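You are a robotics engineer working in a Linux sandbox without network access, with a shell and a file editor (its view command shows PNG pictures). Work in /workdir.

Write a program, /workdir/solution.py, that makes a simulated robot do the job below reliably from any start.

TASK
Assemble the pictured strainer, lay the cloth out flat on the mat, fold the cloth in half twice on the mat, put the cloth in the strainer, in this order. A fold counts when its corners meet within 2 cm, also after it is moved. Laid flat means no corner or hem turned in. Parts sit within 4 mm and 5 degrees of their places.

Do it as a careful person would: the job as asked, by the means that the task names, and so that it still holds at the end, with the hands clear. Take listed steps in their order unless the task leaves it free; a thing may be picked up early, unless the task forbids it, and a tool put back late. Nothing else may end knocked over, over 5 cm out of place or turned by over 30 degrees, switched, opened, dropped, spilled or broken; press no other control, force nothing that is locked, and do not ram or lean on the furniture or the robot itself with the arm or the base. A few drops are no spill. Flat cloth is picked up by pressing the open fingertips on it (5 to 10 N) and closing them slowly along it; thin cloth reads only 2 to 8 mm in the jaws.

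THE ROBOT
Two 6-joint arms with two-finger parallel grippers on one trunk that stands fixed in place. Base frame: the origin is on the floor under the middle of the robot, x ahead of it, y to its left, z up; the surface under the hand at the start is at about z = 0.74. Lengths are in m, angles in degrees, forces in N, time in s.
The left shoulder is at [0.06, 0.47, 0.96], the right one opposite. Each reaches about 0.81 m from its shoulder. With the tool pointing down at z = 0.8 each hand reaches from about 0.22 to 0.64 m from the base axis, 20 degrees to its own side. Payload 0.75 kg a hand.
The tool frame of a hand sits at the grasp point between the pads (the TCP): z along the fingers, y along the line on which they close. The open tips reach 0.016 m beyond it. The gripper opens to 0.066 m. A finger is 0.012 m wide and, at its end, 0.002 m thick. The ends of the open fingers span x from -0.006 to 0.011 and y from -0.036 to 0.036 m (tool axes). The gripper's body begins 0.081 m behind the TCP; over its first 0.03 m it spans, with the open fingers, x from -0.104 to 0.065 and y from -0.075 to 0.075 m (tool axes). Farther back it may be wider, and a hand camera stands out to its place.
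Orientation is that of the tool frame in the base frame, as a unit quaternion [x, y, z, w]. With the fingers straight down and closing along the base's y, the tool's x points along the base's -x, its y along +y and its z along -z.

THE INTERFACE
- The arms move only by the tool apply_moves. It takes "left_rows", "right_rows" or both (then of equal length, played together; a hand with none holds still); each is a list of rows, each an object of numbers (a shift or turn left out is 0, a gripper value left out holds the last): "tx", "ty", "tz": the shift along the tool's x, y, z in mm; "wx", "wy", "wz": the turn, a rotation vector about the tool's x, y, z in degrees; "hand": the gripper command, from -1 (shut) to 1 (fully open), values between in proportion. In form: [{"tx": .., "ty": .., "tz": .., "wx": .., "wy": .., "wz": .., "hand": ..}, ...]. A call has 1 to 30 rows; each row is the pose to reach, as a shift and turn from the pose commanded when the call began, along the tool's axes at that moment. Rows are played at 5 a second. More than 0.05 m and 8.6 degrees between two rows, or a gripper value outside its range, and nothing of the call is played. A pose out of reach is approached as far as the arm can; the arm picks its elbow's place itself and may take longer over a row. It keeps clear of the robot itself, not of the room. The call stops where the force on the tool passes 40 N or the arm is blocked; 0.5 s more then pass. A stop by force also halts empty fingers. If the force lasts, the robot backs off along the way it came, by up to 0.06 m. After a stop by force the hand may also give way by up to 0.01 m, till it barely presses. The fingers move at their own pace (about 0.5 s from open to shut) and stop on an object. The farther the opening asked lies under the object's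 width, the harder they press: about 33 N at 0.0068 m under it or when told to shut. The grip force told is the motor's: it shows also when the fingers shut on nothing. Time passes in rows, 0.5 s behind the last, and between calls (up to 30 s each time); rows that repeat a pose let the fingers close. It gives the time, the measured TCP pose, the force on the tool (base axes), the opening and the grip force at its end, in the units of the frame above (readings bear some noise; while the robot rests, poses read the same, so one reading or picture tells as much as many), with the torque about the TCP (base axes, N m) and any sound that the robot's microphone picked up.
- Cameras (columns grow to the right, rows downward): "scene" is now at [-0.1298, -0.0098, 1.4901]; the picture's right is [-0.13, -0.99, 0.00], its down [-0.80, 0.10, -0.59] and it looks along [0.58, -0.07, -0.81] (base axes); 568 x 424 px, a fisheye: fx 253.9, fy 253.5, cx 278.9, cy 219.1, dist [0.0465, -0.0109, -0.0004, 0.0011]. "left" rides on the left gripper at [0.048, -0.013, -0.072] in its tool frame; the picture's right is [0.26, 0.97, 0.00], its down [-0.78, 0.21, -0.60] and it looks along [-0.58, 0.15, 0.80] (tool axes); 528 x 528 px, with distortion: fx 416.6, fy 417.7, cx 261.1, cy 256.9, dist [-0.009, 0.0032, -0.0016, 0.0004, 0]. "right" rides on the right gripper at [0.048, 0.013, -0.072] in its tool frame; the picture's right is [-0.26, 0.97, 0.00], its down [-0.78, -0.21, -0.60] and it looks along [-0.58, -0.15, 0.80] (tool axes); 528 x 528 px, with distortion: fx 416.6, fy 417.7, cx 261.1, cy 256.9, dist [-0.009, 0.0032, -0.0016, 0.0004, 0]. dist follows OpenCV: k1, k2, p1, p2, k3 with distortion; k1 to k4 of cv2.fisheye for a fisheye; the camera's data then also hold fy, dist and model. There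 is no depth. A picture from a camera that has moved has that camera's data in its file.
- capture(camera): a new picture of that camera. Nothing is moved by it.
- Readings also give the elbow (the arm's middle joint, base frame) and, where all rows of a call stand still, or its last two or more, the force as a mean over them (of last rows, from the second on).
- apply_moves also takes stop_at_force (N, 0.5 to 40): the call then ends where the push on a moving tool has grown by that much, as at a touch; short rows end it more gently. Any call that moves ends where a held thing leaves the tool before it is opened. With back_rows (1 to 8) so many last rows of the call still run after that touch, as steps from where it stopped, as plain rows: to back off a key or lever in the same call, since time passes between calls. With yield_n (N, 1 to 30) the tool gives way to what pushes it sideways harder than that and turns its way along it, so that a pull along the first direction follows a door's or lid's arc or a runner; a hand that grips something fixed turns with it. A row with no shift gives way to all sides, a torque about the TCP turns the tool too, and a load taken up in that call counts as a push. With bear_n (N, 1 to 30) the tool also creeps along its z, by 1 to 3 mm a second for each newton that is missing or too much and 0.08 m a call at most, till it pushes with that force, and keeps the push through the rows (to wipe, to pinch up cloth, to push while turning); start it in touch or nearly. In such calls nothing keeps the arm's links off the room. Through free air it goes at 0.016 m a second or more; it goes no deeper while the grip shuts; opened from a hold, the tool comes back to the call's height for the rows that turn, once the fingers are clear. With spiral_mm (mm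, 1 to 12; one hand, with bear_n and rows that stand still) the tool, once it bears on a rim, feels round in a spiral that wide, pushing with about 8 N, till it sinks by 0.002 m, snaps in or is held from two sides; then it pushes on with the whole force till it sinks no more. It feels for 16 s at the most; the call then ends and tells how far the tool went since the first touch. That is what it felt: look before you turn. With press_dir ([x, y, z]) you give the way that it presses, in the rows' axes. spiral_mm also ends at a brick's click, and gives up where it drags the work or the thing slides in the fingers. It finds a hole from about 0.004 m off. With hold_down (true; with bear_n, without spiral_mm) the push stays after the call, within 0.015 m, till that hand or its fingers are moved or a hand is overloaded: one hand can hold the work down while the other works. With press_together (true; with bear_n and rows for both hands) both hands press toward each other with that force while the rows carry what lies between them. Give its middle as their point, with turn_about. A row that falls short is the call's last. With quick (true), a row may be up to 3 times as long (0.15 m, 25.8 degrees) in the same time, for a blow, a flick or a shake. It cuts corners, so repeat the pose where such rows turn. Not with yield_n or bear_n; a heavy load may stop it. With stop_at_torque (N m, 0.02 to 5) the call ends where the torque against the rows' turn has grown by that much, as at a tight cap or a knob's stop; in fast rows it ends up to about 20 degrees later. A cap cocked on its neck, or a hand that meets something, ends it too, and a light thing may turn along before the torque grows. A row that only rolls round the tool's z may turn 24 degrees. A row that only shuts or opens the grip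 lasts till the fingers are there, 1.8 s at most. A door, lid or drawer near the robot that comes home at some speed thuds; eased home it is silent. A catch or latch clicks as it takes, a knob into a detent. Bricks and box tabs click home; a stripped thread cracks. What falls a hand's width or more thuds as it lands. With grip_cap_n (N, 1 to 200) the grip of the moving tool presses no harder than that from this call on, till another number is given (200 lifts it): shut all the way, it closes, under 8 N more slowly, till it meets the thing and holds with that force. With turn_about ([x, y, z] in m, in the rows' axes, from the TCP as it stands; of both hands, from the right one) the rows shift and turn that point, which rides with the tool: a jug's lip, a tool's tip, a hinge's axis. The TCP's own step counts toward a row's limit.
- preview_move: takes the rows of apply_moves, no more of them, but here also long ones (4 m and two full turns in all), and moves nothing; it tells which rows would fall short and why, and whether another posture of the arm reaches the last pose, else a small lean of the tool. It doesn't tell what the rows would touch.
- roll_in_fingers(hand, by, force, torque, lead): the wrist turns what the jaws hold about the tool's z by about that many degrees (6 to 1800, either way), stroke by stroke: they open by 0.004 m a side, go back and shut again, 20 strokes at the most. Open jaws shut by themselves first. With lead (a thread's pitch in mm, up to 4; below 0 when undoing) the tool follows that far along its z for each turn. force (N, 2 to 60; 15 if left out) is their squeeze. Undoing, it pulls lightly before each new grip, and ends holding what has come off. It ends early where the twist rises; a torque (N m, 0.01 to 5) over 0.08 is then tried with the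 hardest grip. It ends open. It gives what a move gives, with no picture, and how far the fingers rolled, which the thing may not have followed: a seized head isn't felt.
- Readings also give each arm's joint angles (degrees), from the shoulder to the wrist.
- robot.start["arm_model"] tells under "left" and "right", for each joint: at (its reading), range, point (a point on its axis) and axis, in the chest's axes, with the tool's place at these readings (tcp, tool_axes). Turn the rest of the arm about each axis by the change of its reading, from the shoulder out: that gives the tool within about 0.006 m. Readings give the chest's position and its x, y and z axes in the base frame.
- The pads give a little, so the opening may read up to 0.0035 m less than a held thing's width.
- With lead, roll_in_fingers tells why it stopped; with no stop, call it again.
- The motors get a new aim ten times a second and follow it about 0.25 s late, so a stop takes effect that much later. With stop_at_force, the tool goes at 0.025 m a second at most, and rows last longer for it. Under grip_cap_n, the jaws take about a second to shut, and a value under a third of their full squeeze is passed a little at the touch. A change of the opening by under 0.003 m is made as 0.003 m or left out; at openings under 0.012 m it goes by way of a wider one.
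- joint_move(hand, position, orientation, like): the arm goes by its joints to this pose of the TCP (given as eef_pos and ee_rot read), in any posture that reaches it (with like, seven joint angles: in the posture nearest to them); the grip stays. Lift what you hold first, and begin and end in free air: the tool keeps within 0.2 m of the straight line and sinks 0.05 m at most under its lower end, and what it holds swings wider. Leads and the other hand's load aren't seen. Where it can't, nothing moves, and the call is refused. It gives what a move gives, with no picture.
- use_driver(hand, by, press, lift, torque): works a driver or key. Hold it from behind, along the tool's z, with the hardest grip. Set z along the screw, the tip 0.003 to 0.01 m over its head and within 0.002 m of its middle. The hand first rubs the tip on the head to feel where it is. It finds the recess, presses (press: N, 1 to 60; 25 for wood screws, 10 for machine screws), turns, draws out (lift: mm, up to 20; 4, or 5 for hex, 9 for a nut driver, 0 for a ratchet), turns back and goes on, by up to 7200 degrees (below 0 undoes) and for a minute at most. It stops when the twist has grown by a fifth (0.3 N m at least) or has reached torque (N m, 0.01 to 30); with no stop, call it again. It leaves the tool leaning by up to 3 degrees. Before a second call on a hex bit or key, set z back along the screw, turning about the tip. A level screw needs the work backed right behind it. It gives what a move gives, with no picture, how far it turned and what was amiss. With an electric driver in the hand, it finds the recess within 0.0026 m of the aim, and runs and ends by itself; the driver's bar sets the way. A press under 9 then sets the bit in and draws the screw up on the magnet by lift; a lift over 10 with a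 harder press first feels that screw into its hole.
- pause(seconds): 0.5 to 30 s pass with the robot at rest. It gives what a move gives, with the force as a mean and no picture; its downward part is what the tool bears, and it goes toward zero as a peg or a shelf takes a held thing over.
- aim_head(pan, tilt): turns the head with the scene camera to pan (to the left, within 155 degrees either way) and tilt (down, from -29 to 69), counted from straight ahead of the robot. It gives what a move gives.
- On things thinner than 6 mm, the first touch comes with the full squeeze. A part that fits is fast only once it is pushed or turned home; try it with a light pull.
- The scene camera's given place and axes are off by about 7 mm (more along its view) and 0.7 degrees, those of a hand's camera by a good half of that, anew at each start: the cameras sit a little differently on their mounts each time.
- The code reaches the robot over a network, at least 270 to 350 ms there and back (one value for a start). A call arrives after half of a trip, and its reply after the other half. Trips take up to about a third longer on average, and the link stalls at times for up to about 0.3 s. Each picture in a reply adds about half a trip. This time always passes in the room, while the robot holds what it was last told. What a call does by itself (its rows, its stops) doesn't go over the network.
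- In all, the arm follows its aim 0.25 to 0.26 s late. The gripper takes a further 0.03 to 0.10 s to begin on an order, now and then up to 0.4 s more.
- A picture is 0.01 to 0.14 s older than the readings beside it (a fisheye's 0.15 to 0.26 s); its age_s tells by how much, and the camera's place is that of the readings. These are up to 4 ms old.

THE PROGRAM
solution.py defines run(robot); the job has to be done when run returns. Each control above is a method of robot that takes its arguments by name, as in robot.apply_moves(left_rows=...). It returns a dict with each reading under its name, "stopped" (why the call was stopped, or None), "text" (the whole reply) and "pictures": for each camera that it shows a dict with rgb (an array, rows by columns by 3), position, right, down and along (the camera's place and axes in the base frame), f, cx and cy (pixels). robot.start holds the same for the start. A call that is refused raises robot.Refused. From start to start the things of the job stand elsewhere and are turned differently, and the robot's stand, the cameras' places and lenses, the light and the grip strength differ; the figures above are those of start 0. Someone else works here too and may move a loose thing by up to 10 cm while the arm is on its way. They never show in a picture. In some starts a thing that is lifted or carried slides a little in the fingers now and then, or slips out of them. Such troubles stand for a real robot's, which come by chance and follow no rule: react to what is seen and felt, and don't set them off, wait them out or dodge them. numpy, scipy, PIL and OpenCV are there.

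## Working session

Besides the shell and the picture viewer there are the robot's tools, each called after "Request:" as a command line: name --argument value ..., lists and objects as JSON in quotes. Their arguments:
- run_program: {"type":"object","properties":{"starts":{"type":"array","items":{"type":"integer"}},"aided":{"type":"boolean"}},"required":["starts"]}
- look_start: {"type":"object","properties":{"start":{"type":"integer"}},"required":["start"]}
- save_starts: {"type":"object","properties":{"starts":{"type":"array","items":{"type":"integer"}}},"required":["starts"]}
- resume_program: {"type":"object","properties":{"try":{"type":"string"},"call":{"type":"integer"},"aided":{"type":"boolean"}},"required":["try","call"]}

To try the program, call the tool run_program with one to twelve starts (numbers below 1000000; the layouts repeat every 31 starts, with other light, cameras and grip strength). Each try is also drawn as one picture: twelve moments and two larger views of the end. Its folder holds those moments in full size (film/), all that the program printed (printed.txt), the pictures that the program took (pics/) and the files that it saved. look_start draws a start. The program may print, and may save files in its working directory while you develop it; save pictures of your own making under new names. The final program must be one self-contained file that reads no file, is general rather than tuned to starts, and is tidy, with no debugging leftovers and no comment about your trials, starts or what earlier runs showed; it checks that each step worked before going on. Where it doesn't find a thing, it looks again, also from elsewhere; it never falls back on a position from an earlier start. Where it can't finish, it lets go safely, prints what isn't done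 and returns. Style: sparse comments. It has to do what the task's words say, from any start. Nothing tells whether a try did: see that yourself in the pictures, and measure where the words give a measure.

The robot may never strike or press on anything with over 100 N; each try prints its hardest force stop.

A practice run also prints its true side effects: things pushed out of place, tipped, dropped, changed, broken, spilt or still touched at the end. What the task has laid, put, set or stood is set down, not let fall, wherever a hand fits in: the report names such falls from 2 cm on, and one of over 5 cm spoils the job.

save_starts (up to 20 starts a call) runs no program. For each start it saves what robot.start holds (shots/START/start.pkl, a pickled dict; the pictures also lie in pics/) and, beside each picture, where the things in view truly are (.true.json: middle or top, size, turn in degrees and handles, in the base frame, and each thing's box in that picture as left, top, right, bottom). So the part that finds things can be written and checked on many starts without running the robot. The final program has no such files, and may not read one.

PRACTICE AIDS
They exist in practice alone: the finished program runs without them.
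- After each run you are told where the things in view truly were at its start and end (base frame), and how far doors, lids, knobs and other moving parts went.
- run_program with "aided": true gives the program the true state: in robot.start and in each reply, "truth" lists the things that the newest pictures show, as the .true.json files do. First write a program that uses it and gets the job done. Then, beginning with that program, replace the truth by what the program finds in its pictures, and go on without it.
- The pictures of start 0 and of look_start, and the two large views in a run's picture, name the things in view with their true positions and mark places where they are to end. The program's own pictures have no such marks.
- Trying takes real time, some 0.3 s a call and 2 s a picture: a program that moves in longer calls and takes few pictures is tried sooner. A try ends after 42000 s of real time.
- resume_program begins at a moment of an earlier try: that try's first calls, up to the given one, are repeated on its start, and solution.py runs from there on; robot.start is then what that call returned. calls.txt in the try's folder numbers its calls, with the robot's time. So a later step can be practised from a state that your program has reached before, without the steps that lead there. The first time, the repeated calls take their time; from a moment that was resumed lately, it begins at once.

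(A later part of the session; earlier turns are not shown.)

```bash
cd /workdir && cat src/60_cloth_vision.py src/70_cloth.py
```

```text
# ---------------------------------------------------------------- seeing the cloth

SIDE = 0.27
STRIPE = 0.035
Corner = collections.namedtuple('Corner', 'place inward angle doubt index')


def stripes(view):
    return ramp(view.red, 0.2, 0.5) * ramp(view.blue, -0.36, -0.26) * ~view.dark


def linen(view):
    """How much each pixel looks like the cloth. Paper is told from it by being a little bluer."""
    pale = ramp(view.blue, -0.34, -0.25) * ramp(view.red, -0.07, -0.01) * ramp(view.blue, 0.03, -0.02) * ~view.dark
    plain = (pale > 0.9) & (view.red < 0.1)
    striped = plain & (blur(stripes(view), 3) > 0.02)
    if striped.sum() < 30:
        return pale
    paper = plain & (blur((view.blue - np.median(view.blue[striped]) - 0.036) * plain, 2.5) > 0)
    paper = cv2.morphologyEx(np.uint8(paper), cv2.MORPH_OPEN, disc(2))
    count, labels, stats, _ = cv2.connectedComponentsWithStats(paper)
    sheets = np.isin(labels, np.flatnonzero(stats[:, cv2.CC_STAT_AREA] > 500)) & (paper > 0)
    return pale * (1 - cv2.dilate(np.uint8(sheets), disc(3)))


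def cloth_places(view):
    """Where the scene camera shows bright, faintly striped patches on the table, the likeliest first."""
    plan = Plan([0.51, 0, TABLE + 0.015], 0.28, 0.67, 0.003)
    pale, red, light, seen = plan.map(view, linen(view), view.red, view.light)
    patch = cv2.morphologyEx(np.uint8((pale > 0.5) & (light > np.median(light[seen]) + 0.1)), cv2.MORPH_OPEN, disc(3))
    count, labels, _, middles = cv2.connectedComponentsWithStats(patch)
    lines = ramp(red - cv2.morphologyEx(red, cv2.MORPH_OPEN, disc(3)), 0.03, 0.1) * cv2.erode(patch, disc(2))
    weights = np.bincount(labels.ravel(), lines.ravel(), count)
    return [plan.place(middles[i, ::-1]) for i in np.argsort(-weights)[:2] if weights[i] > 3]


def line_through(points):
    """A point on the line that fits the points, and its direction."""
    line = cv2.fitLine(np.float32(points[:, :2] * 1000), cv2.DIST_HUBER, 2, 0.01, 0.001).ravel().astype(float)
    return at(line[2:] / 1000, points[0, 2]), at(line[:2], 0)


def crossing(a, b):
    return a[0] + a[1] * np.linalg.lstsq(np.c_[a[1], -b[1]], b[0] - a[0], rcond=None)[0][0]


class Sight:
    """The cloth's footprint as the views show it."""

    def __init__(self, views, centre, half=0.3, step=0.001):
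        self.views = views
        for view in views:
            hands = cv2.morphologyEx(np.uint8(view.dark), cv2.MORPH_OPEN, disc(6))
            view.hidden = view.hidden | (cv2.dilate(hands, disc(8)) > 0)
        self.plan = plan = Plan(centre + UP * 0.001, half, half, step)
        mask = (blur(hull(plan, views, linen), 1) > 0.5).astype(np.uint8)
        mask = cv2.morphologyEx(cv2.morphologyEx(mask, cv2.MORPH_OPEN, disc(0.002 / step)), cv2.MORPH_CLOSE, disc(0.003 / step))
        self.maps = [plan.map(view, stripes(view), view.light) for view in views]
        self.red, seen = np.max([(red * seen, seen) for red, _, seen in self.maps], 0)
        count, labels = cv2.connectedComponents(mask)
        weights = np.bincount(labels.ravel(), self.red.ravel() * mask.ravel(), count)
        mask = np.uint8((labels == np.argmax(weights)) & (mask > 0))
        contours = cv2.findContours(mask, cv2.RETR_EXTERNAL, cv2.CHAIN_APPROX_NONE)[0]
        self.mask = cv2.drawContours(mask, contours, -1, 1, -1) > 0
        self.outline = plan.place(contours[0][:, 0, ::-1]) if contours else np.zeros((0, 3))
        self.points = plan.points[self.mask]
        self.area = self.mask.sum() * (step / SIDE) ** 2
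        self.found = self.area > 0.06 and weights.max() * step ** 2 > 5e-5
        self.middle = (self.points.min(0) + self.points.max(0)) / 2 if self.found else centre
        self.seen = cv2.erode(np.uint8(seen), disc(3), borderValue=0)
        self.whole = self.found and plan.read(self.seen, self.outline).mean() > 0.995
        dbg_sight(self)  # DBG

    def inward(self, p, radius=0.03):
        near = self.points[norm(self.points[:, :2] - p[:2]) < radius]
        return unit(at(near.mean(0) - p, 0))

    def gap(self, p):
        return norm(self.outline[:, :2] - p[:2]).min()

    def walk(self, start, steps):
        return self.outline[(start + np.asarray(steps)) % len(self.outline)]

    def shading(self, p):
        """How unevenly the cloth round p is lit: little where it lies flat."""
        near = (norm(self.plan.points[..., :2] - p[:2]) < 0.022) & (cv2.erode(np.uint8(self.mask), disc(1)) > 0)
        samples = [light[near & seen & (red < 0.05)] for red, light, seen in self.maps]
        return np.mean([sample.std() for sample in samples if len(sample) > 40] or [0.1])

    def unlike_corner(self, place, inward):
        """How poorly the stripes near place match those of the cloth's corners, which have one beside either hem."""
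        along = np.arange(0.006, 0.034, 0.002)[:, None]
        misfits = []
        for u, v in itertools.permutations([spin(45) @ inward, spin(-45) @ inward]):
            stripe = max(self.plan.read(self.red, place + u * along + v * (gap + slope * (along - 0.006))).mean()
                         - abs(gap - STRIPE) / 0.04 - 0.7 * abs(slope)
                         for gap in STRIPE + np.linspace(-0.01, 0.01, 11) for slope in np.linspace(-0.3, 0.3, 7))
            margin = self.plan.read(self.red, place + u * along + v * np.arange(0.003, 0.022, 0.002)[:, None, None]).mean()
            misfits.append(1.8 * (1 - max(stripe, 0)) + 15 * min(margin, 0.1))
        return min(misfits)

    def corners(self):
        """The convex corners of the outline, those most like a corner of flat cloth first."""
        out, reach = self.outline, 22
        back, ahead = unit(np.roll(out, reach, 0) - out), unit(np.roll(out, -reach, 0) - out)
        sharpness = np.where(self.plan.read(self.mask, out + unit(back + ahead) * 0.006) > 0.5, (back * ahead).sum(1), -1)
        found = []
        for i in np.flatnonzero((sharpness >= maximum_filter1d(sharpness, 2 * reach, mode='wrap')) & (sharpness > -0.7)):
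            legs = [self.walk(i, way * np.arange(6, 34)) for way in (1, -1)]
            lines = [line_through(leg) for leg in legs]
            ways = [way * np.sign(way @ (leg[-1] - leg[0])) for (_, way), leg in zip(lines, legs)]
            angle, place = np.degrees(np.arccos(np.clip(ways[0] @ ways[1], -1, 1))), crossing(*lines)
            blunt, inward = min(self.gap(place), 0.015), unit(ways[0] + ways[1])
            place = place if blunt < 0.005 else out[i]
            doubt = (max(angle - 90, 0) / 29 + blunt / 0.03 + min(self.shading(out[i]), 0.1) / 0.042 + self.unlike_corner(place, inward)
                     + 3 * (self.plan.read(self.seen, place[None])[0] < 0.5))
            found.append(Corner(place, inward, angle, doubt, i))
        return sorted(found, key=lambda corner: corner.doubt)

    def legs(self, corner):
        """The points up to which the outline runs straight from the corner, both ways."""
        for way in (1, -1):
            walk = self.walk(corner.index, way * np.arange(130))
            bows = [np.abs(np.cross(walk[:n] - corner.place, unit(walk[n] - corner.place))[:, 2]).max() for n in range(20, 130)]
            yield walk[19 + np.argmax(np.r_[bows, 1] > 0.005)]

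    def off_hem(self, a, b):
        """How far the outline between two corners is from being a straight edge as long as the cloth's side."""
        count = wrap(b.index - a.index, len(self.outline))
        edge = self.walk(a.index, np.arange(abs(count) + 1, dtype=int) * int(np.sign(count)))
        bow = np.abs(np.cross(edge - a.place, unit(b.place - a.place))[:, 2]).max()
        return abs(norm(b.place - a.place) - SIDE) + bow

    def pairs(self):
        """Pairs of corners that may be neighbouring corners of the cloth, with their doubts, the likeliest first."""
        found = [(a.doubt + b.doubt + min(self.off_hem(a, b) / 0.02, 2), a, b) for a, b in itertools.combinations(self.corners, 2)
                 if 0.14 < norm(a.place - b.place) < SIDE + 0.025]
        return sorted(found, key=lambda pair: pair[0])

    def quad(self):
        """The crossings of four straight lines along the outline: near left, near right, far right and far left."""
        box = np.array([at(p, self.plan.z) for p in cv2.boxPoints(cv2.minAreaRect(np.float32(self.outline[:, :2])))])
        for band in (0.03, 0.012, 0.008):
            lines = []
            for a, b in zip(box, np.roll(box, -1, 0)):
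                along, across = ((self.outline - a) @ np.c_[unit(b - a), np.cross(unit(b - a), UP)]).T
                near = self.outline[(np.abs(across) < band) & (np.abs(along - norm(b - a) / 2) < 0.42 * norm(b - a))]
                lines.append(line_through(np.r_[near, [a, b]]))
            box = np.array([crossing(lines[i - 1], lines[i]) for i in range(4)])
        return np.array(sorted(box, key=lambda p: (heading(p - box.mean(0)) - 90) % 360))

    def rectangle(self):
        """The quad's corners as the outline has them, its side lengths, and how far the outline strays from it."""
        quad = self.quad()
        ends = list(zip(quad, np.roll(quad, -1, 0)))
        marks = np.concatenate([np.linspace(a, b, 60) for a, b in ends])
        distances = norm(marks[:, None, :2] - self.outline[None, :, :2])
        stray = max(distances.min(0).max(), distances.min(1).max())
        places = [corner.place for corner in self.corners]
        corners = np.array([min(places + [p], key=lambda q: norm(q - p) or 0.012) for p in quad])
        return corners, np.array([norm(b - a) for a, b in ends]), stray


# ---------------------------------------------------------------- handling the cloth

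PRESS = 6.0
EMPTY = 0.0007
FIRM = 0.0014
LEANS = np.array([np.zeros(3)] + [toward(way) * size for size in range(4, 62, 4) for way in range(0, 360, 30)])
# The open fingertips close along a heading and meet at the spot, while the hand slides that way by so much.
# Slack is how far the heading may be changed; another try is made so much farther along it.
Pinch = collections.namedtuple('Pinch', 'spot closing opening slide scoop slack creep press', defaults=(0, 0, 0, 0, PRESS))


def upright(T):
    """A tool's lean, as a rotation vector in degrees, and its orientation without it."""
    lean = unit(np.cross(T[:3, 2], UP)) * np.degrees(np.arccos(min(1, -T[2, 2])))
    return lean, turn(-np.radians(lean)) @ T[:3, :3]


def pairings(options):
    """Choices of one (cost, poses...) for each arm in which the arms keep apart: their costs and first poses, cheapest first."""
    for choice in sorted(itertools.product(*options.values()), key=lambda c: sum(option[0] for option in c)):
        poses = {arm: option[1] for arm, option in zip(options, choice)}
        if len(choice) == 1 or (all(hand_gap(A, B) > 0.011 for A, B in zip(choice[0][1:], choice[1][1:]))
                                and arm_gap({arm: arm.reach(T, margin=-3) for arm, T in poses.items()}) > 0.008):
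            yield sum(option[0] for option in choice), poses


def together(options):
    return next(pairings(options), (np.inf, None))


class Handling:
    """Looking at, pinching, carrying and releasing cloth with one hand or both."""

    def __init__(self, rig, mat, sieve):
        self.rig, self.mat, self.sieve = rig, mat, sieve
        self.middle = mat[:3, 3]
        dish = sieve @ inverse(SIEVE_SEAT)
        self.obstacles = [(DISH, dish), (SIEVE, sieve)] + [(RAIL, dish @ seat) for seat in RAIL_SEATS]

    def ground(self, p):
        if square_distance(self.sieve, p) < 0.101:
            return self.sieve[2, 3] + MESH_HEIGHT
        return MAT_TOP if square_distance(self.mat, p) < MAT_HALF else TABLE

    def crowding(self, T):
        """A cost for a hand close to the strainer, the table or what stands behind the mat; infinite if too close."""
        body = apply(T, HAND.points)
        low = body[body[:, 2] < 0.85]
        room = body[body[:, 0] > 0.22, 2].min(initial=1) - MAT_TOP + 0.005
        if len(low):
            room = min([room] + [shape.distance(S, low) for shape, S in self.obstacles])
        behind = body[body[:, 1] < self.middle[1] + 0.3] - self.middle
        beyond = (behind[:, 0] - MAT_HALF - 0.15 * behind[:, 2]).max(initial=0)
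        return np.inf if room < 0.003 else 100 * (max(0, 0.012 - room) + beyond)

    # ------------------------------------------------------------ looking

    def viewpoints(self, arm, centre, radius, shares=(1, 0.6, 0.2)):
        """Costs and poses from which the hand camera sees a circle on the table, steeply and whole."""
        marks = centre + np.array([toward(way) * radius * size for way in range(0, 360, 30) for size in (0.6, 1)])
        found = []
        for share, lean, row in itertools.product(shares, range(-18, 31, 6), (-0.2, -0.1, 0)):
            T = arm.viewpoint(centre, tool_down(arm.bearing(centre) * share + 70 * min(share, 0), lean), 0.12 + 1.7 * radius, row)
            if T[2, 3] > SAFE_HEIGHT + 0.05 and arm.reach(T, margin=4) is not None:
                own = apply(inverse(T @ arm.mount), marks)
                seen = View.sample(~arm.fingers, own[:, :2] / own[:, 2:] * arm.lens[0] + arm.lens[1])
                found.append((lean / 20 + 10 * (1 - seen.mean()) + self.crowding(T), T))
        return sorted(found, key=lambda option: option[0])[:20]

    def look(self, centre, radius=0.19):
        """Two pictures of the cloth's place: one from each free hand, or both from the hand that gets there."""
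        centre = at(centre, self.ground(centre))
        options = {arm: self.viewpoints(arm, centre, radius) for arm in self.rig.arms if arm not in self.rig.holding}
        options = {arm: found for arm, found in options.items() if found}
        if len(options) == 2 and abs(centre[1]) < 0.2 and together(options)[1]:
            self.rig.go(together(options)[1])
            return Sight([self.rig.look(arm) for arm in options], centre)
        views = []
        for arm in sorted(options, key=lambda arm: options[arm][0][0] - arm.side * centre[1] * 10)[:1]:
            for found in (options[arm], [] if self.rig.holding else self.viewpoints(arm, centre, radius, (-arm.side, arm.side * 0.01 - 0.8))):
                for _, T in found[:1]:
                    self.rig.go({arm: T})
                    views.append(self.rig.look(arm))
        if not views:
            raise Failed('no hand camera gets to see the cloth')
        return Sight(views, centre)

    def find(self, guess=None, radius=0.19):
        """A sight of the whole cloth."""
        def places():
            if guess is not None:
                yield guess
            self.rig.park()
            yield from cloth_places(self.rig.look())
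            yield from (self.middle + [dx, dy, 0] for dx, dy in ((0.08, 0.33), (0, 0), (-0.05, -0.325), (0, 0.55)))

        for place in places():
            with contextlib.suppress(Failed):
                sight = self.look(place, radius)
                if sight.found and not sight.whole:
                    sight = self.look(sight.middle, 0.22)
                if sight.found:
                    return sight
        raise Failed('the cloth was not found')

    # ------------------------------------------------------------ planning

    def grips(self, arm, pinch, flip):
        """Costs and tool poses for the pinch, with the hand camera on one side of the closing line."""
        found = []
        for swerve, lean in itertools.product(np.arange(-pinch.slack, pinch.slack + 1, 15), range(-44, 45, 4)):
            closing = pinch.closing + swerve
            R = turn(np.cross(toward(closing), UP) * np.radians(pinch.scoop)) @ tool_down(closing + flip, lean)
            height = self.ground(pinch.spot) + 0.006 * abs(R[2, 0]) + pinch.opening / 2 * abs(R[2, 1])
            end = pose(at(pinch.spot, height) - R[:, 2] * TIP, R)
            T = shifted(end, -toward(closing) * pinch.slide)
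            if all(arm.reach(S, margin=2) is not None for S in (T, backed(T, 0.05), end)):
                cost = abs(swerve) / 15 + abs(lean) / 20 + abs(wrap(closing + flip - arm.bearing(pinch.spot))) / 120 + self.crowding(T)
                found += [(cost, T, end)] * bool(cost < np.inf and self.crowding(end) < np.inf)
        return found

    def holds(self, arm, point, before, swing, lean):
        """Costs and poses with the fingertips at point that follow the pose before, turned by swing and leaned as wanted."""
        leaned, R = upright(before)
        roll = arm.reach(before, margin=-3)[5]
        twists = (0, 9, -9) if abs(roll) > 2.6 else (0,)
        costs = norm(LEANS - lean) / 10 + (norm(LEANS - leaned) / 12) ** 2
        for i, twist in itertools.product(np.argsort(costs), twists):
            S = turn(np.radians(LEANS[i])) @ spin(swing + twist) @ R
            T = pose(point - S[:, 2] * TIP, S)
            joints = arm.reach(T, margin=2)
            if joints is not None and abs(joints[5] - roll) < 2.8 and self.crowding(T) < 2:
                yield costs[i] + abs(twist) / 10, T, nudged(before, difference(T, before) / 2)

    def plan(self, poses, routes, turns=None, lean=0):
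        """Cost and poses that take the fingertips through the routes, turning them about the vertical by so many degrees."""
        begin = {arm: arm.reach(T, margin=-3) for arm, T in poses.items()}
        if any(q is None for q in begin.values()):
            return np.inf, None
        total, legs = 0, []
        for i in range(len(next(iter(routes.values())))):
            for count in (1, 20, 90):
                cost, leg = together({arm: list(itertools.islice(self.holds(
                    arm, np.array(routes[arm][i], float), T, np.diff(turns[arm], prepend=0)[i] if turns else 0, lean), count))
                    for arm, T in poses.items()})
                if leg:
                    break
            else:
                dbg('no leg', i, [routes[arm][i] for arm in routes]) if os.environ.get('LEGS') else None  # DBG
                return np.inf, None
            total, poses, legs = total + cost, leg, legs + [leg]
        try:
            self.rig.lines({arm: [leg[arm] for leg in legs] for arm in poses}, 0.03, begin)
        except Failed:
            return np.inf, None
        return total / len(legs), legs

    def choose(self, pinches, routes=None, turns=None):
        """The cost and the poses of the best way to make the pinches and then follow the routes."""
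        options = {(arm, flip): self.grips(arm, pinch, flip) for arm, pinch in pinches.items() for flip in (90, -90)}
        best = np.inf, None
        for flips in itertools.product((90, -90), repeat=len(pinches)):
            for cost, poses in itertools.islice(pairings({arm: options[arm, flip] for arm, flip in zip(pinches, flips)}), 0, 12, 4):
                if cost < best[0] and self.way_up(poses):
                    cost += self.plan(poses, routes, turns)[0] if routes else 0
                    best = min(best, (cost, poses), key=lambda b: b[0])
                    if cost < np.inf:
                        break
        return best

    # ------------------------------------------------------------ touching

    def way_up(self, poses, sweep=np.zeros(3)):
        """Routes that take the hands from these poses, after a level sweep, up to a safe height."""
        routes = {}
        for arm, T in poses.items():
            p, back = tips(T) + sweep, at(-T[:3, 2], 0)
            routes[arm] = [p, p + back * 0.02 + UP * 0.035, at(p + back * 0.06, max(SAFE_HEIGHT, p[2] + 0.06))][0 if sweep.any() else 1:]
        legs = self.plan(poses, routes)[1]
        return legs and {arm: [leg[arm] for leg in legs] for arm in poses}

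    def pinch(self, pinches, poses, least=FIRM, tries=3):
        """Come down on the cloth and pinch it; a hand that gets too little tries again, wider. True if every hand holds some."""
        rig, arms = self.rig, list(poses)
        if len(arms) + len(rig.holding) == 1:
            rig.park(rig.other(arms[0]))
        above = self.way_up(poses)
        rig.go({arm: above[arm][-1] for arm in arms}, {arm: pinches[arm].opening for arm in arms})
        rig.follow({arm: [above[arm][0], backed(T, 0.016)] for arm, T in poses.items()}, 0.025)
        rig.holding += arms
        for left in reversed(range(tries)):
            if rig.stopped or not self.gather(pinches, poses):
                return False
            arms = [arm for arm in arms if arm.width < least]
            if not arms or not left:
                break
            pinches = {arm: pinches[arm]._replace(spot=pinches[arm].spot + toward(pinches[arm].closing) * pinches[arm].creep,
                                                  opening=min(pinches[arm].opening + 0.012, FULL_OPEN)) for arm in arms}
            poses = {arm: shifted(poses[arm], toward(pinches[arm].closing) * pinches[arm].creep) for arm in arms}
            rig.follow({arm: [shifted(arm.tool(arm.goal), UP * 0.004)] for arm in arms}, widths=dict.fromkeys(arms, 0.02))
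            rig.follow({arm: [backed(T, 0.016)] for arm, T in poses.items()}, 0.008, widths={arm: pinches[arm].opening for arm in arms})
        return self.has_cloth()

    def gather(self, pinches, poses):
        """Press the open fingertips down and close them slowly."""
        rig, arms = self.rig, list(poses)
        rig.settle(arms, 0.002, 1, 2)
        if not rig.follow({arm: [shifted(T, -UP * 0.001)] for arm, T in poses.items()}, 0.006):
            return False
        rig.play({arm: [arm.goal] * 2 for arm in arms}, None, {arm: np.outer([0.5, 1], -pinches[arm].press * UP) for arm in arms})
        dbg('pressed', [(arm.name, mm(difference(arm.tool(), T)), last_force(arm), np.round(T[:3, 0], 1), int(norm(upright(T)[0]))) for arm, T in poses.items()])  # DBG
        shares = np.linspace(0, 1, 6)[1:]
        routes = {arm: [shifted(T, at(pinches[arm].spot - tips(T), -pinches[arm].opening / 2 * abs(T[2, 1])) * s) for s in shares]
                  for arm, T in poses.items()}
        done = rig.play(rig.lines(routes, 0.05), {arm: pinches[arm].opening * (1 - shares) for arm in arms},
                        {arm: -pinches[arm].press * UP for arm in arms})
        dbg('pinched', [(arm.name, arm.width, mm(difference(arm.tool(), routes[arm][-1]))[:3]) for arm in arms], [round(pinches[arm].opening * 1000) for arm in arms])  # DBG
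        return done

    def has_cloth(self):
        return not self.rig.stopped and all(arm.width > EMPTY for arm in self.rig.holding)

    def held_at(self):
        return {arm: tips(arm.tool(arm.goal)) for arm in self.rig.holding}

    def carry(self, routes, turns=None, step=0.025, lean=0):
        """Take the fingertips through the routes. True if the cloth is still held at the end."""
        legs = self.plan({arm: arm.tool(arm.goal) for arm in routes}, routes, turns, lean)[1]
        if legs is None:
            raise Failed('the hands do not reach the cloth\'s place')
        self.rig.follow({arm: [leg[arm] for leg in legs] for arm in routes}, step)
        return self.has_cloth()

    def release(self, way=np.zeros(3), opening=0.03, sweep=0.0, lift=0.0):
        """Open while the hands move along way, which unrolls the pinched hem, and rise."""
        rig = self.rig
        arms, rig.holding = rig.holding, []
        shares = np.linspace(0, 1, 4)[1:]
        poses = {arm: arm.tool(arm.goal) for arm in arms}
        legs = self.plan(poses, {arm: [tips(T) + way * opening / 2 + UP * lift] for arm, T in poses.items()})[1] or [poses]
        routes = {arm: [nudged(T, difference(legs[0][arm], T) * s) for s in shares] for arm, T in poses.items()}
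        paths = rig.lines(routes, 0.05)
        rig.play(paths, {arm: np.linspace(0, opening, len(path) + 1)[1:] for arm, path in paths.items()})
        dbg_cloth('opened', self, DBG.get('pairs'))  # DBG
        poses = {arm: arm.tool(arm.goal) for arm in arms}
        rig.follow(self.way_up(poses, way * sweep) or self.way_up(poses) or {arm: [shifted(T, UP * 0.1)] for arm, T in poses.items()}, 0.018)

    def put_down(self):
        """Lower whatever the hands still hold, and let go."""
        points = self.held_at()
        with contextlib.suppress(Failed):
            if max(p[2] for p in points.values()) > MAT_TOP + 0.03:
                low = {arm: np.clip(at(p, 0), self.middle + [-0.12, -0.12, 0.02], self.middle + [0.1, 0.35, 0.02]) for arm, p in points.items()}
                self.carry({arm: [at(low[arm], p[2]), low[arm]] for arm, p in points.items()})
        self.release()
```

```bash
cd /workdir && cat src/10_core.py src/15_shapes.py
```

```text
"""Assemble the strainer, lay the cloth flat, fold it twice and put it in the strainer."""
import collections
import contextlib
import functools
import itertools

import cv2
import numpy as np
from scipy.ndimage import map_coordinates, maximum_filter1d
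from scipy.spatial.transform import Rotation

TABLE = 0.74
MAT_TOP = TABLE + 0.004
UP = np.array([0.0, 0.0, 1.0])


class Failed(Exception):
    """A step that could not be completed."""


# ---------------------------------------------------------------- geometry

def unit(v):
    v = np.asarray(v, float)
    return v / np.maximum(np.linalg.norm(v, axis=-1, keepdims=True), 1e-12)


def norm(v):
    return np.linalg.norm(v, axis=-1)


def turn(rotvec):
    return cv2.Rodrigues(np.asarray(rotvec, float))[0]


def rotvec(R):
    return Rotation.from_matrix(R).as_rotvec()


def spin(degrees):
    return turn(UP * np.radians(degrees))


def heading(v):
    return np.degrees(np.arctan2(v[1], v[0]))


def toward(degrees):
    return spin(degrees)[:, 0]


def wrap(degrees, period=360):
    return (degrees + period / 2) % period - period / 2


def at(p, z):
    return np.array([p[0], p[1], z], float)


def pose(p, R=np.eye(3)):
    T = np.eye(4)
    T[:3, :3], T[:3, 3] = R, p
    return T


def apply(T, points):
    return np.asarray(points, float) @ T[:3, :3].T + T[:3, 3]


def inverse(T):
    return pose(-T[:3, :3].T @ T[:3, 3], T[:3, :3].T)


def shifted(T, v):
    return pose(T[:3, 3] + v, T[:3, :3])


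def backed(T, distance):
    return shifted(T, -T[:3, 2] * distance)


def nudged(T, x):
    """T shifted by x[:3] and turned about its own origin by x[3:], in base axes."""
    return pose(T[:3, 3] + x[:3], turn(x[3:]) @ T[:3, :3])


def difference(A, B):
    """The nudge that takes B to A."""
    return np.r_[A[:3, 3] - B[:3, 3], rotvec(A[:3, :3] @ B[:3, :3].T)]


def orthonormal(M):
    U, _, V = np.linalg.svd(np.asarray(M, float))
    return U @ V


def tool_down(yaw, lean=0.0, lean_heading=None):
    """Fingers down, the hand camera looking along yaw; the tips then swung by lean toward lean_heading."""
    axis = np.cross(toward(yaw if lean_heading is None else lean_heading), UP)
    return turn(axis * np.radians(lean)) @ spin(yaw) @ np.diag([-1.0, 1.0, -1.0])


def least_squares(residuals, x, scale=1.0, steps=5):
    """Gauss-Newton with Cauchy weights; x is in units of its prior spread about zero."""
    x = np.array(x, float)
    for _ in range(steps):
        r = residuals(x)
        J = np.stack([(residuals(x + 1e-3 * e) - r) / 1e-3 for e in np.eye(len(x))], 1)
        w = 1 / (1 + (r / scale) ** 2)
        x -= np.linalg.solve(J.T @ (J * w[:, None]) + np.eye(len(x)), J.T @ (w * r) + x)
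    return x


def disc(radius):
    size = 2 * int(round(radius)) + 1
    return cv2.getStructuringElement(cv2.MORPH_ELLIPSE, (size, size))


def blur(image, sigma):
    return cv2.GaussianBlur(np.asarray(image, np.float32), (0, 0), sigma)


def largest(mask):
    count, labels, stats, _ = cv2.connectedComponentsWithStats(mask.astype(np.uint8))
    if count < 2:
        return np.zeros(mask.shape, bool)
    return labels == 1 + np.argmax(stats[1:, cv2.CC_STAT_AREA])


# ---------------------------------------------------------------- pictures

class View:
    """One picture with its lens, its pose T and colour features."""

    def __init__(self, picture, balance, hidden=None):
        self.raw = np.asarray(picture['rgb'])[..., :3]
        axes = np.array([picture['right'], picture['down'], picture['along']]).T
        self.given = self.T = pose(picture['position'], orthonormal(axes))
        self.f = np.array([picture['f'], picture.get('fy', picture['f'])])
        self.c = np.array([picture['cx'], picture['cy']])
        self.dist = np.array(picture['dist'], float)
        self.fisheye = picture['model'] == 'fisheye'
        self.hidden = np.zeros(self.raw.shape[:2], bool) if hidden is None else hidden
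        self.develop(balance)

    def develop(self, balance):
        self.rgb = self.raw.astype(np.float32) * np.float32(balance)
        logs = np.log(blur(self.rgb, 0.5 if self.fisheye else 0.8) + 4)
        self.red = logs[..., 0] - logs[..., 1]
        self.blue = logs[..., 2] - logs[..., 1]
        self.light = logs[..., 1]
        self.dark = self.raw.max(2) < 55

    @property
    def eye(self):
        return self.T[:3, 3]

    def project(self, points):
        X = (np.asarray(points, float) - self.eye) @ self.T[:3, :3]
        d = self.dist
        if self.fisheye:
            r = np.hypot(X[..., 0], X[..., 1]) + 1e-12
            t = np.arctan2(r, X[..., 2])
            gain = t * np.polyval([d[3], d[2], d[1], d[0], 1], t * t) / r
            return X[..., :2] * gain[..., None] * self.f + self.c
        z = np.maximum(X[..., 2], 1e-3)
        x, y = X[..., 0] / z, X[..., 1] / z
        r2 = np.minimum(x * x + y * y, 2)
        k = np.polyval([d[4], d[1], d[0], 1], r2)
        u = x * k + 2 * d[2] * x * y + d[3] * (r2 + 2 * x * x)
        v = y * k + 2 * d[3] * x * y + d[2] * (r2 + 2 * y * y)
        return np.stack([u, v], -1) * self.f + self.c

    def own_rays(self, pixels):
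        K = np.array([[self.f[0], 0, self.c[0]], [0, self.f[1], self.c[1]], [0, 0, 1]])
        undistort = cv2.fisheye.undistortPoints if self.fisheye else cv2.undistortPoints
        flat = undistort(np.asarray(pixels, float).reshape(-1, 1, 2), K, self.dist).reshape(-1, 2)
        return np.c_[flat, np.ones(len(flat))]

    def land(self, own_rays, z):
        rays = own_rays @ self.T[:3, :3].T
        return self.eye + rays * ((z - self.eye[2]) / rays[:, 2])[:, None]

    @staticmethod
    def sample(image, pixels, outside=0.0):
        return map_coordinates(np.asarray(image, np.float32), [pixels[..., 1], pixels[..., 0]], order=1, cval=outside)


class Plan:
    """A level grid onto which pictures are mapped; rows run along x, columns along y."""

    def __init__(self, centre, half_x, half_y, step):
        self.step = step
        self.origin = np.array([centre[0] - half_x, centre[1] - half_y])
        self.z = centre[2]
        self.shape = (int(round(2 * half_x / step)) + 1, int(round(2 * half_y / step)) + 1)
        self.points = self.place(np.stack(np.indices(self.shape), -1))

    def place(self, cells):
        xy = self.origin + np.asarray(cells) * self.step
        return np.concatenate([xy, np.full(xy.shape[:-1] + (1,), self.z)], -1)

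    def cell(self, points):
        return (np.asarray(points)[..., :2] - self.origin) / self.step

    def map(self, view, *images):
        """The images on the grid, and last where the view sees it."""
        uv = view.project(self.points).astype(np.float32)
        maps = [cv2.remap(np.asarray(i, np.float32), uv, None, cv2.INTER_LINEAR) for i in images + (~view.hidden,)]
        return maps[:-1] + [maps[-1] > 0.99]

    def read(self, image, points):
        return View.sample(image, self.cell(points)[..., ::-1])

    def box(self, mask):
        """Middle, side lengths and heading of the smallest rectangle round the mask."""
        centre, size, angle = cv2.minAreaRect(np.argwhere(mask).astype(np.float32))
        return self.place(centre), np.array(size) * self.step, angle


# ---------------------------------------------------------------- fitting shapes to pictures

class Shape:
    """A rigid thing made of boxes (low corner, high corner; mm), with points along their edges."""

    def __init__(self, boxes, feature, keep=None, spacing=6):
        self.boxes = np.array(boxes, float) / 1000
        self.feature = feature
        points, tangents = [], []
        for box in self.boxes:
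            for axis, ends in itertools.product(range(3), itertools.product((0, 1), repeat=2)):
                length = box[1, axis] - box[0, axis]
                count = int(length * 1000 / (spacing if length > 0.04 else 3))
                edge = np.tile(box[np.insert(ends, axis, 0), range(3)], (count, 1))
                edge[:, axis] += (np.arange(count) + 0.5) * length / max(count, 1)
                points.append(edge)
                tangents.append(np.tile(np.eye(3)[axis], (count, 1)))
        points, tangents = np.concatenate(points), np.concatenate(tangents)
        kept = np.ones(len(points), bool) if keep is None else keep(points * 1000)
        self.points, self.tangents = points[kept], tangents[kept]

    def depth(self, T, eye, targets):
        """How far along the rays from the eye to the targets the thing is met (1 is at the target)."""
        origin = apply(inverse(T), eye)
        rays = apply(inverse(T), targets) - origin
        t = (self.boxes - origin)[None] / np.where(np.abs(rays) < 1e-9, 1e-9, rays)[:, None, None]
        enter, leave = t.min(2).max(2), t.max(2).min(2)
        return np.where((enter < leave) & (leave > 0), enter, np.inf).min(1)

    def outline(self, view, T, others=()):
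        """The edge points on the visible silhouette: their indices, pixels and outward pixel normals."""
        P = apply(T, self.points)
        side = unit(np.cross(self.tangents @ T[:3, :3].T, P - view.eye)) * 0.0005
        a, b = (np.isfinite(self.depth(T, view.eye, P + s * side)) for s in (1, -1))
        on = a != b
        P, side, tangents = P[on], (side * np.where(a, -1, 1)[:, None])[on], self.tangents[on] @ T[:3, :3].T
        beyond = P + side * norm(P - view.eye)[:, None] / view.f[0] * 5000
        free = ~np.isfinite(self.depth(T, view.eye, beyond))
        for shape, S in others:
            free &= shape.depth(S, view.eye, beyond) > (99 if shape.feature is self.feature else 1)
            free &= shape.depth(S, view.eye, P - side) > 1
        pixels = view.project(P)
        normals = unit(view.project(P + 0.001 * tangents) - pixels)[:, ::-1] * [1, -1]
        normals *= np.sign(((view.project(P + side) - pixels) * normals).sum(1))[:, None]
        free &= view.sample(~view.hidden, pixels) > 0.99
        return np.flatnonzero(on)[free], pixels[free], normals[free]

    def edges(self, view, T, reach, others=(), innermost=False):
        """Where the outline is seen, up to reach (m) away: points, pixels, normals, and which sought and found run along y."""
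        chosen, pixels, normals = self.outline(view, T, others)
        points, lengthwise = self.points[chosen], self.tangents[chosen, 1] > 0
        half = 1.5 if view.fisheye else 2.5
        reach = max(1.5, reach * view.f[0] / norm(T[:3, 3] - view.eye))
        k = int(2 * half)
        steps = np.arange(-int(2 * reach) - k, int(2 * reach) + k + 1) / 2
        line = pixels[:, None] + normals[:, None] * steps[None, :, None]
        value = view.sample(self.feature(view), line)
        bad = view.sample(view.hidden | view.dark, line, 1) > 0.5
        if innermost:
            value = np.minimum.accumulate(np.where(bad, 1, value), 1)
        drop = np.where(bad[:, :-2 * k] | bad[:, 2 * k:], 0, value[:, :-2 * k] - value[:, 2 * k:])
        drop += 0.3 * (value[:, k - 1:-k - 1] - value[:, k + 1:len(steps) - k + 1]) * (drop > 0)
        best = np.argmax(drop * (1 - 0.4 * (steps[k:-k] / reach) ** 2), 1)
        index = np.arange(len(points))
        window = line[index[:, None], best[:, None] + np.arange(2 * k + 1)]
        colour = np.stack([view.sample(view.rgb[..., c], window) for c in range(3)], -1)
        contrast = colour[:, 0] - colour[:, -1]
        share = ((colour - colour[:, -1:]) * contrast[:, None]).sum(2) / ((contrast ** 2).sum(1)[:, None] + 1)
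        found = window[:, 0] + normals * (np.clip(share, 0, 1).sum(1) / 2 - 0.25)[:, None]
        good = drop[index, best] > 0.45
        clear = ~bad[:, len(steps) // 2 - k] & ~bad[:, len(steps) // 2 + k]
        return points[good], found[good], normals[good], lengthwise[clear | good], lengthwise[good]

    def distance(self, T, points):
        own = apply(inverse(T), points)[:, None]
        return norm(np.maximum(np.maximum(self.boxes[:, 0] - own, own - self.boxes[:, 1]), 0)).min()


def fit(shapes, views, T, spread, reaches=(0.012, 0.006, 0.003, 0.002), others=()):
    """The pose near T that matches the views, and the share of the outline that agrees with it both ways."""
    spread, x = np.asarray(spread, float), np.zeros(6)
    pairs = list(itertools.product(shapes, views))

    def residuals(x):
        S = nudged(T, x * spread)
        return np.concatenate([misfit(view, S, edges) for (_, view), edges in zip(pairs, seen)]) / 1.5

    for reach in reaches:
        seen = [shape.edges(view, nudged(T, x * spread), reach, others) for shape, view in pairs]
        x = least_squares(residuals, x, max(0.5, reach * 250), 3)
    sought, found = (np.concatenate([edges[k] for edges in seen]) for k in (3, 4))
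    found = found[np.abs(residuals(x)) < 1]
    agree = min((found == way).sum() / max(6, (sought == way).sum()) for way in (False, True))
    dbg_fit(pairs, nudged(T, x * spread), seen, agree)  # DBG
    return nudged(T, x * spread), agree


def search(plan, image, bands, angles):
    """Best score and angle in each cell for a pattern of bands (weight, from and to |x|, from and to |y|; mm)."""
    size = int(np.hypot(max(b[2] for b in bands), max(b[4] for b in bands)) / 1000 / plan.step) + 1
    grid = np.stack(np.mgrid[-size:size + 1, -size:size + 1], -1) * plan.step * 1000
    scores = []
    for angle in angles:
        x, y = np.abs(grid @ spin(angle)[:2, :2]).transpose(2, 0, 1)
        masks = [(x >= x0) & (x <= x1) & (y >= y0) & (y <= y1) for _, x0, x1, y0, y1 in bands]
        kernel = sum(band[0] * mask / mask.sum() for band, mask in zip(bands, masks))
        scores.append(cv2.filter2D(np.float32(image), -1, np.float32(kernel), borderType=cv2.BORDER_CONSTANT))
    return np.max(scores, 0), np.asarray(angles)[np.argmax(scores, 0)]


def best_pose(plan, score, angle, z=TABLE):
    cell = np.unravel_index(np.argmax(score), score.shape)
    return pose(at(plan.place(cell), z), spin(angle[cell])), score[cell]


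def hull(plan, views, feature, alike=()):
    """The least of a feature over the views that see each cell with none of the like things in their line of sight."""
    least = np.full(plan.shape, np.inf)
    for view in views:
        value, seen = plan.map(view, feature(view))
        for shape, T in alike:
            check = seen & (value > 0.1)
            seen[check] = np.isinf(shape.depth(T, view.eye, plan.points[check]))
        least[seen] = np.minimum(least, value)[seen]
    return np.where(np.isfinite(least), least, 0)


def misfit(view, T, edges):
    points, pixels, normals = edges[:3]
    return ((view.project(apply(T, points)) - pixels) * normals).sum(1)


def ramp(value, low, high):
    return np.clip((value - low) / (high - low), 0, 1)


def woodiness(view):
    return ramp(view.red, -0.05, 0.12) * ramp(view.blue, -0.12, -0.25)


def blueness(view):
    return ramp(view.blue - 0.5 * view.red, -0.2, 0.02)
```

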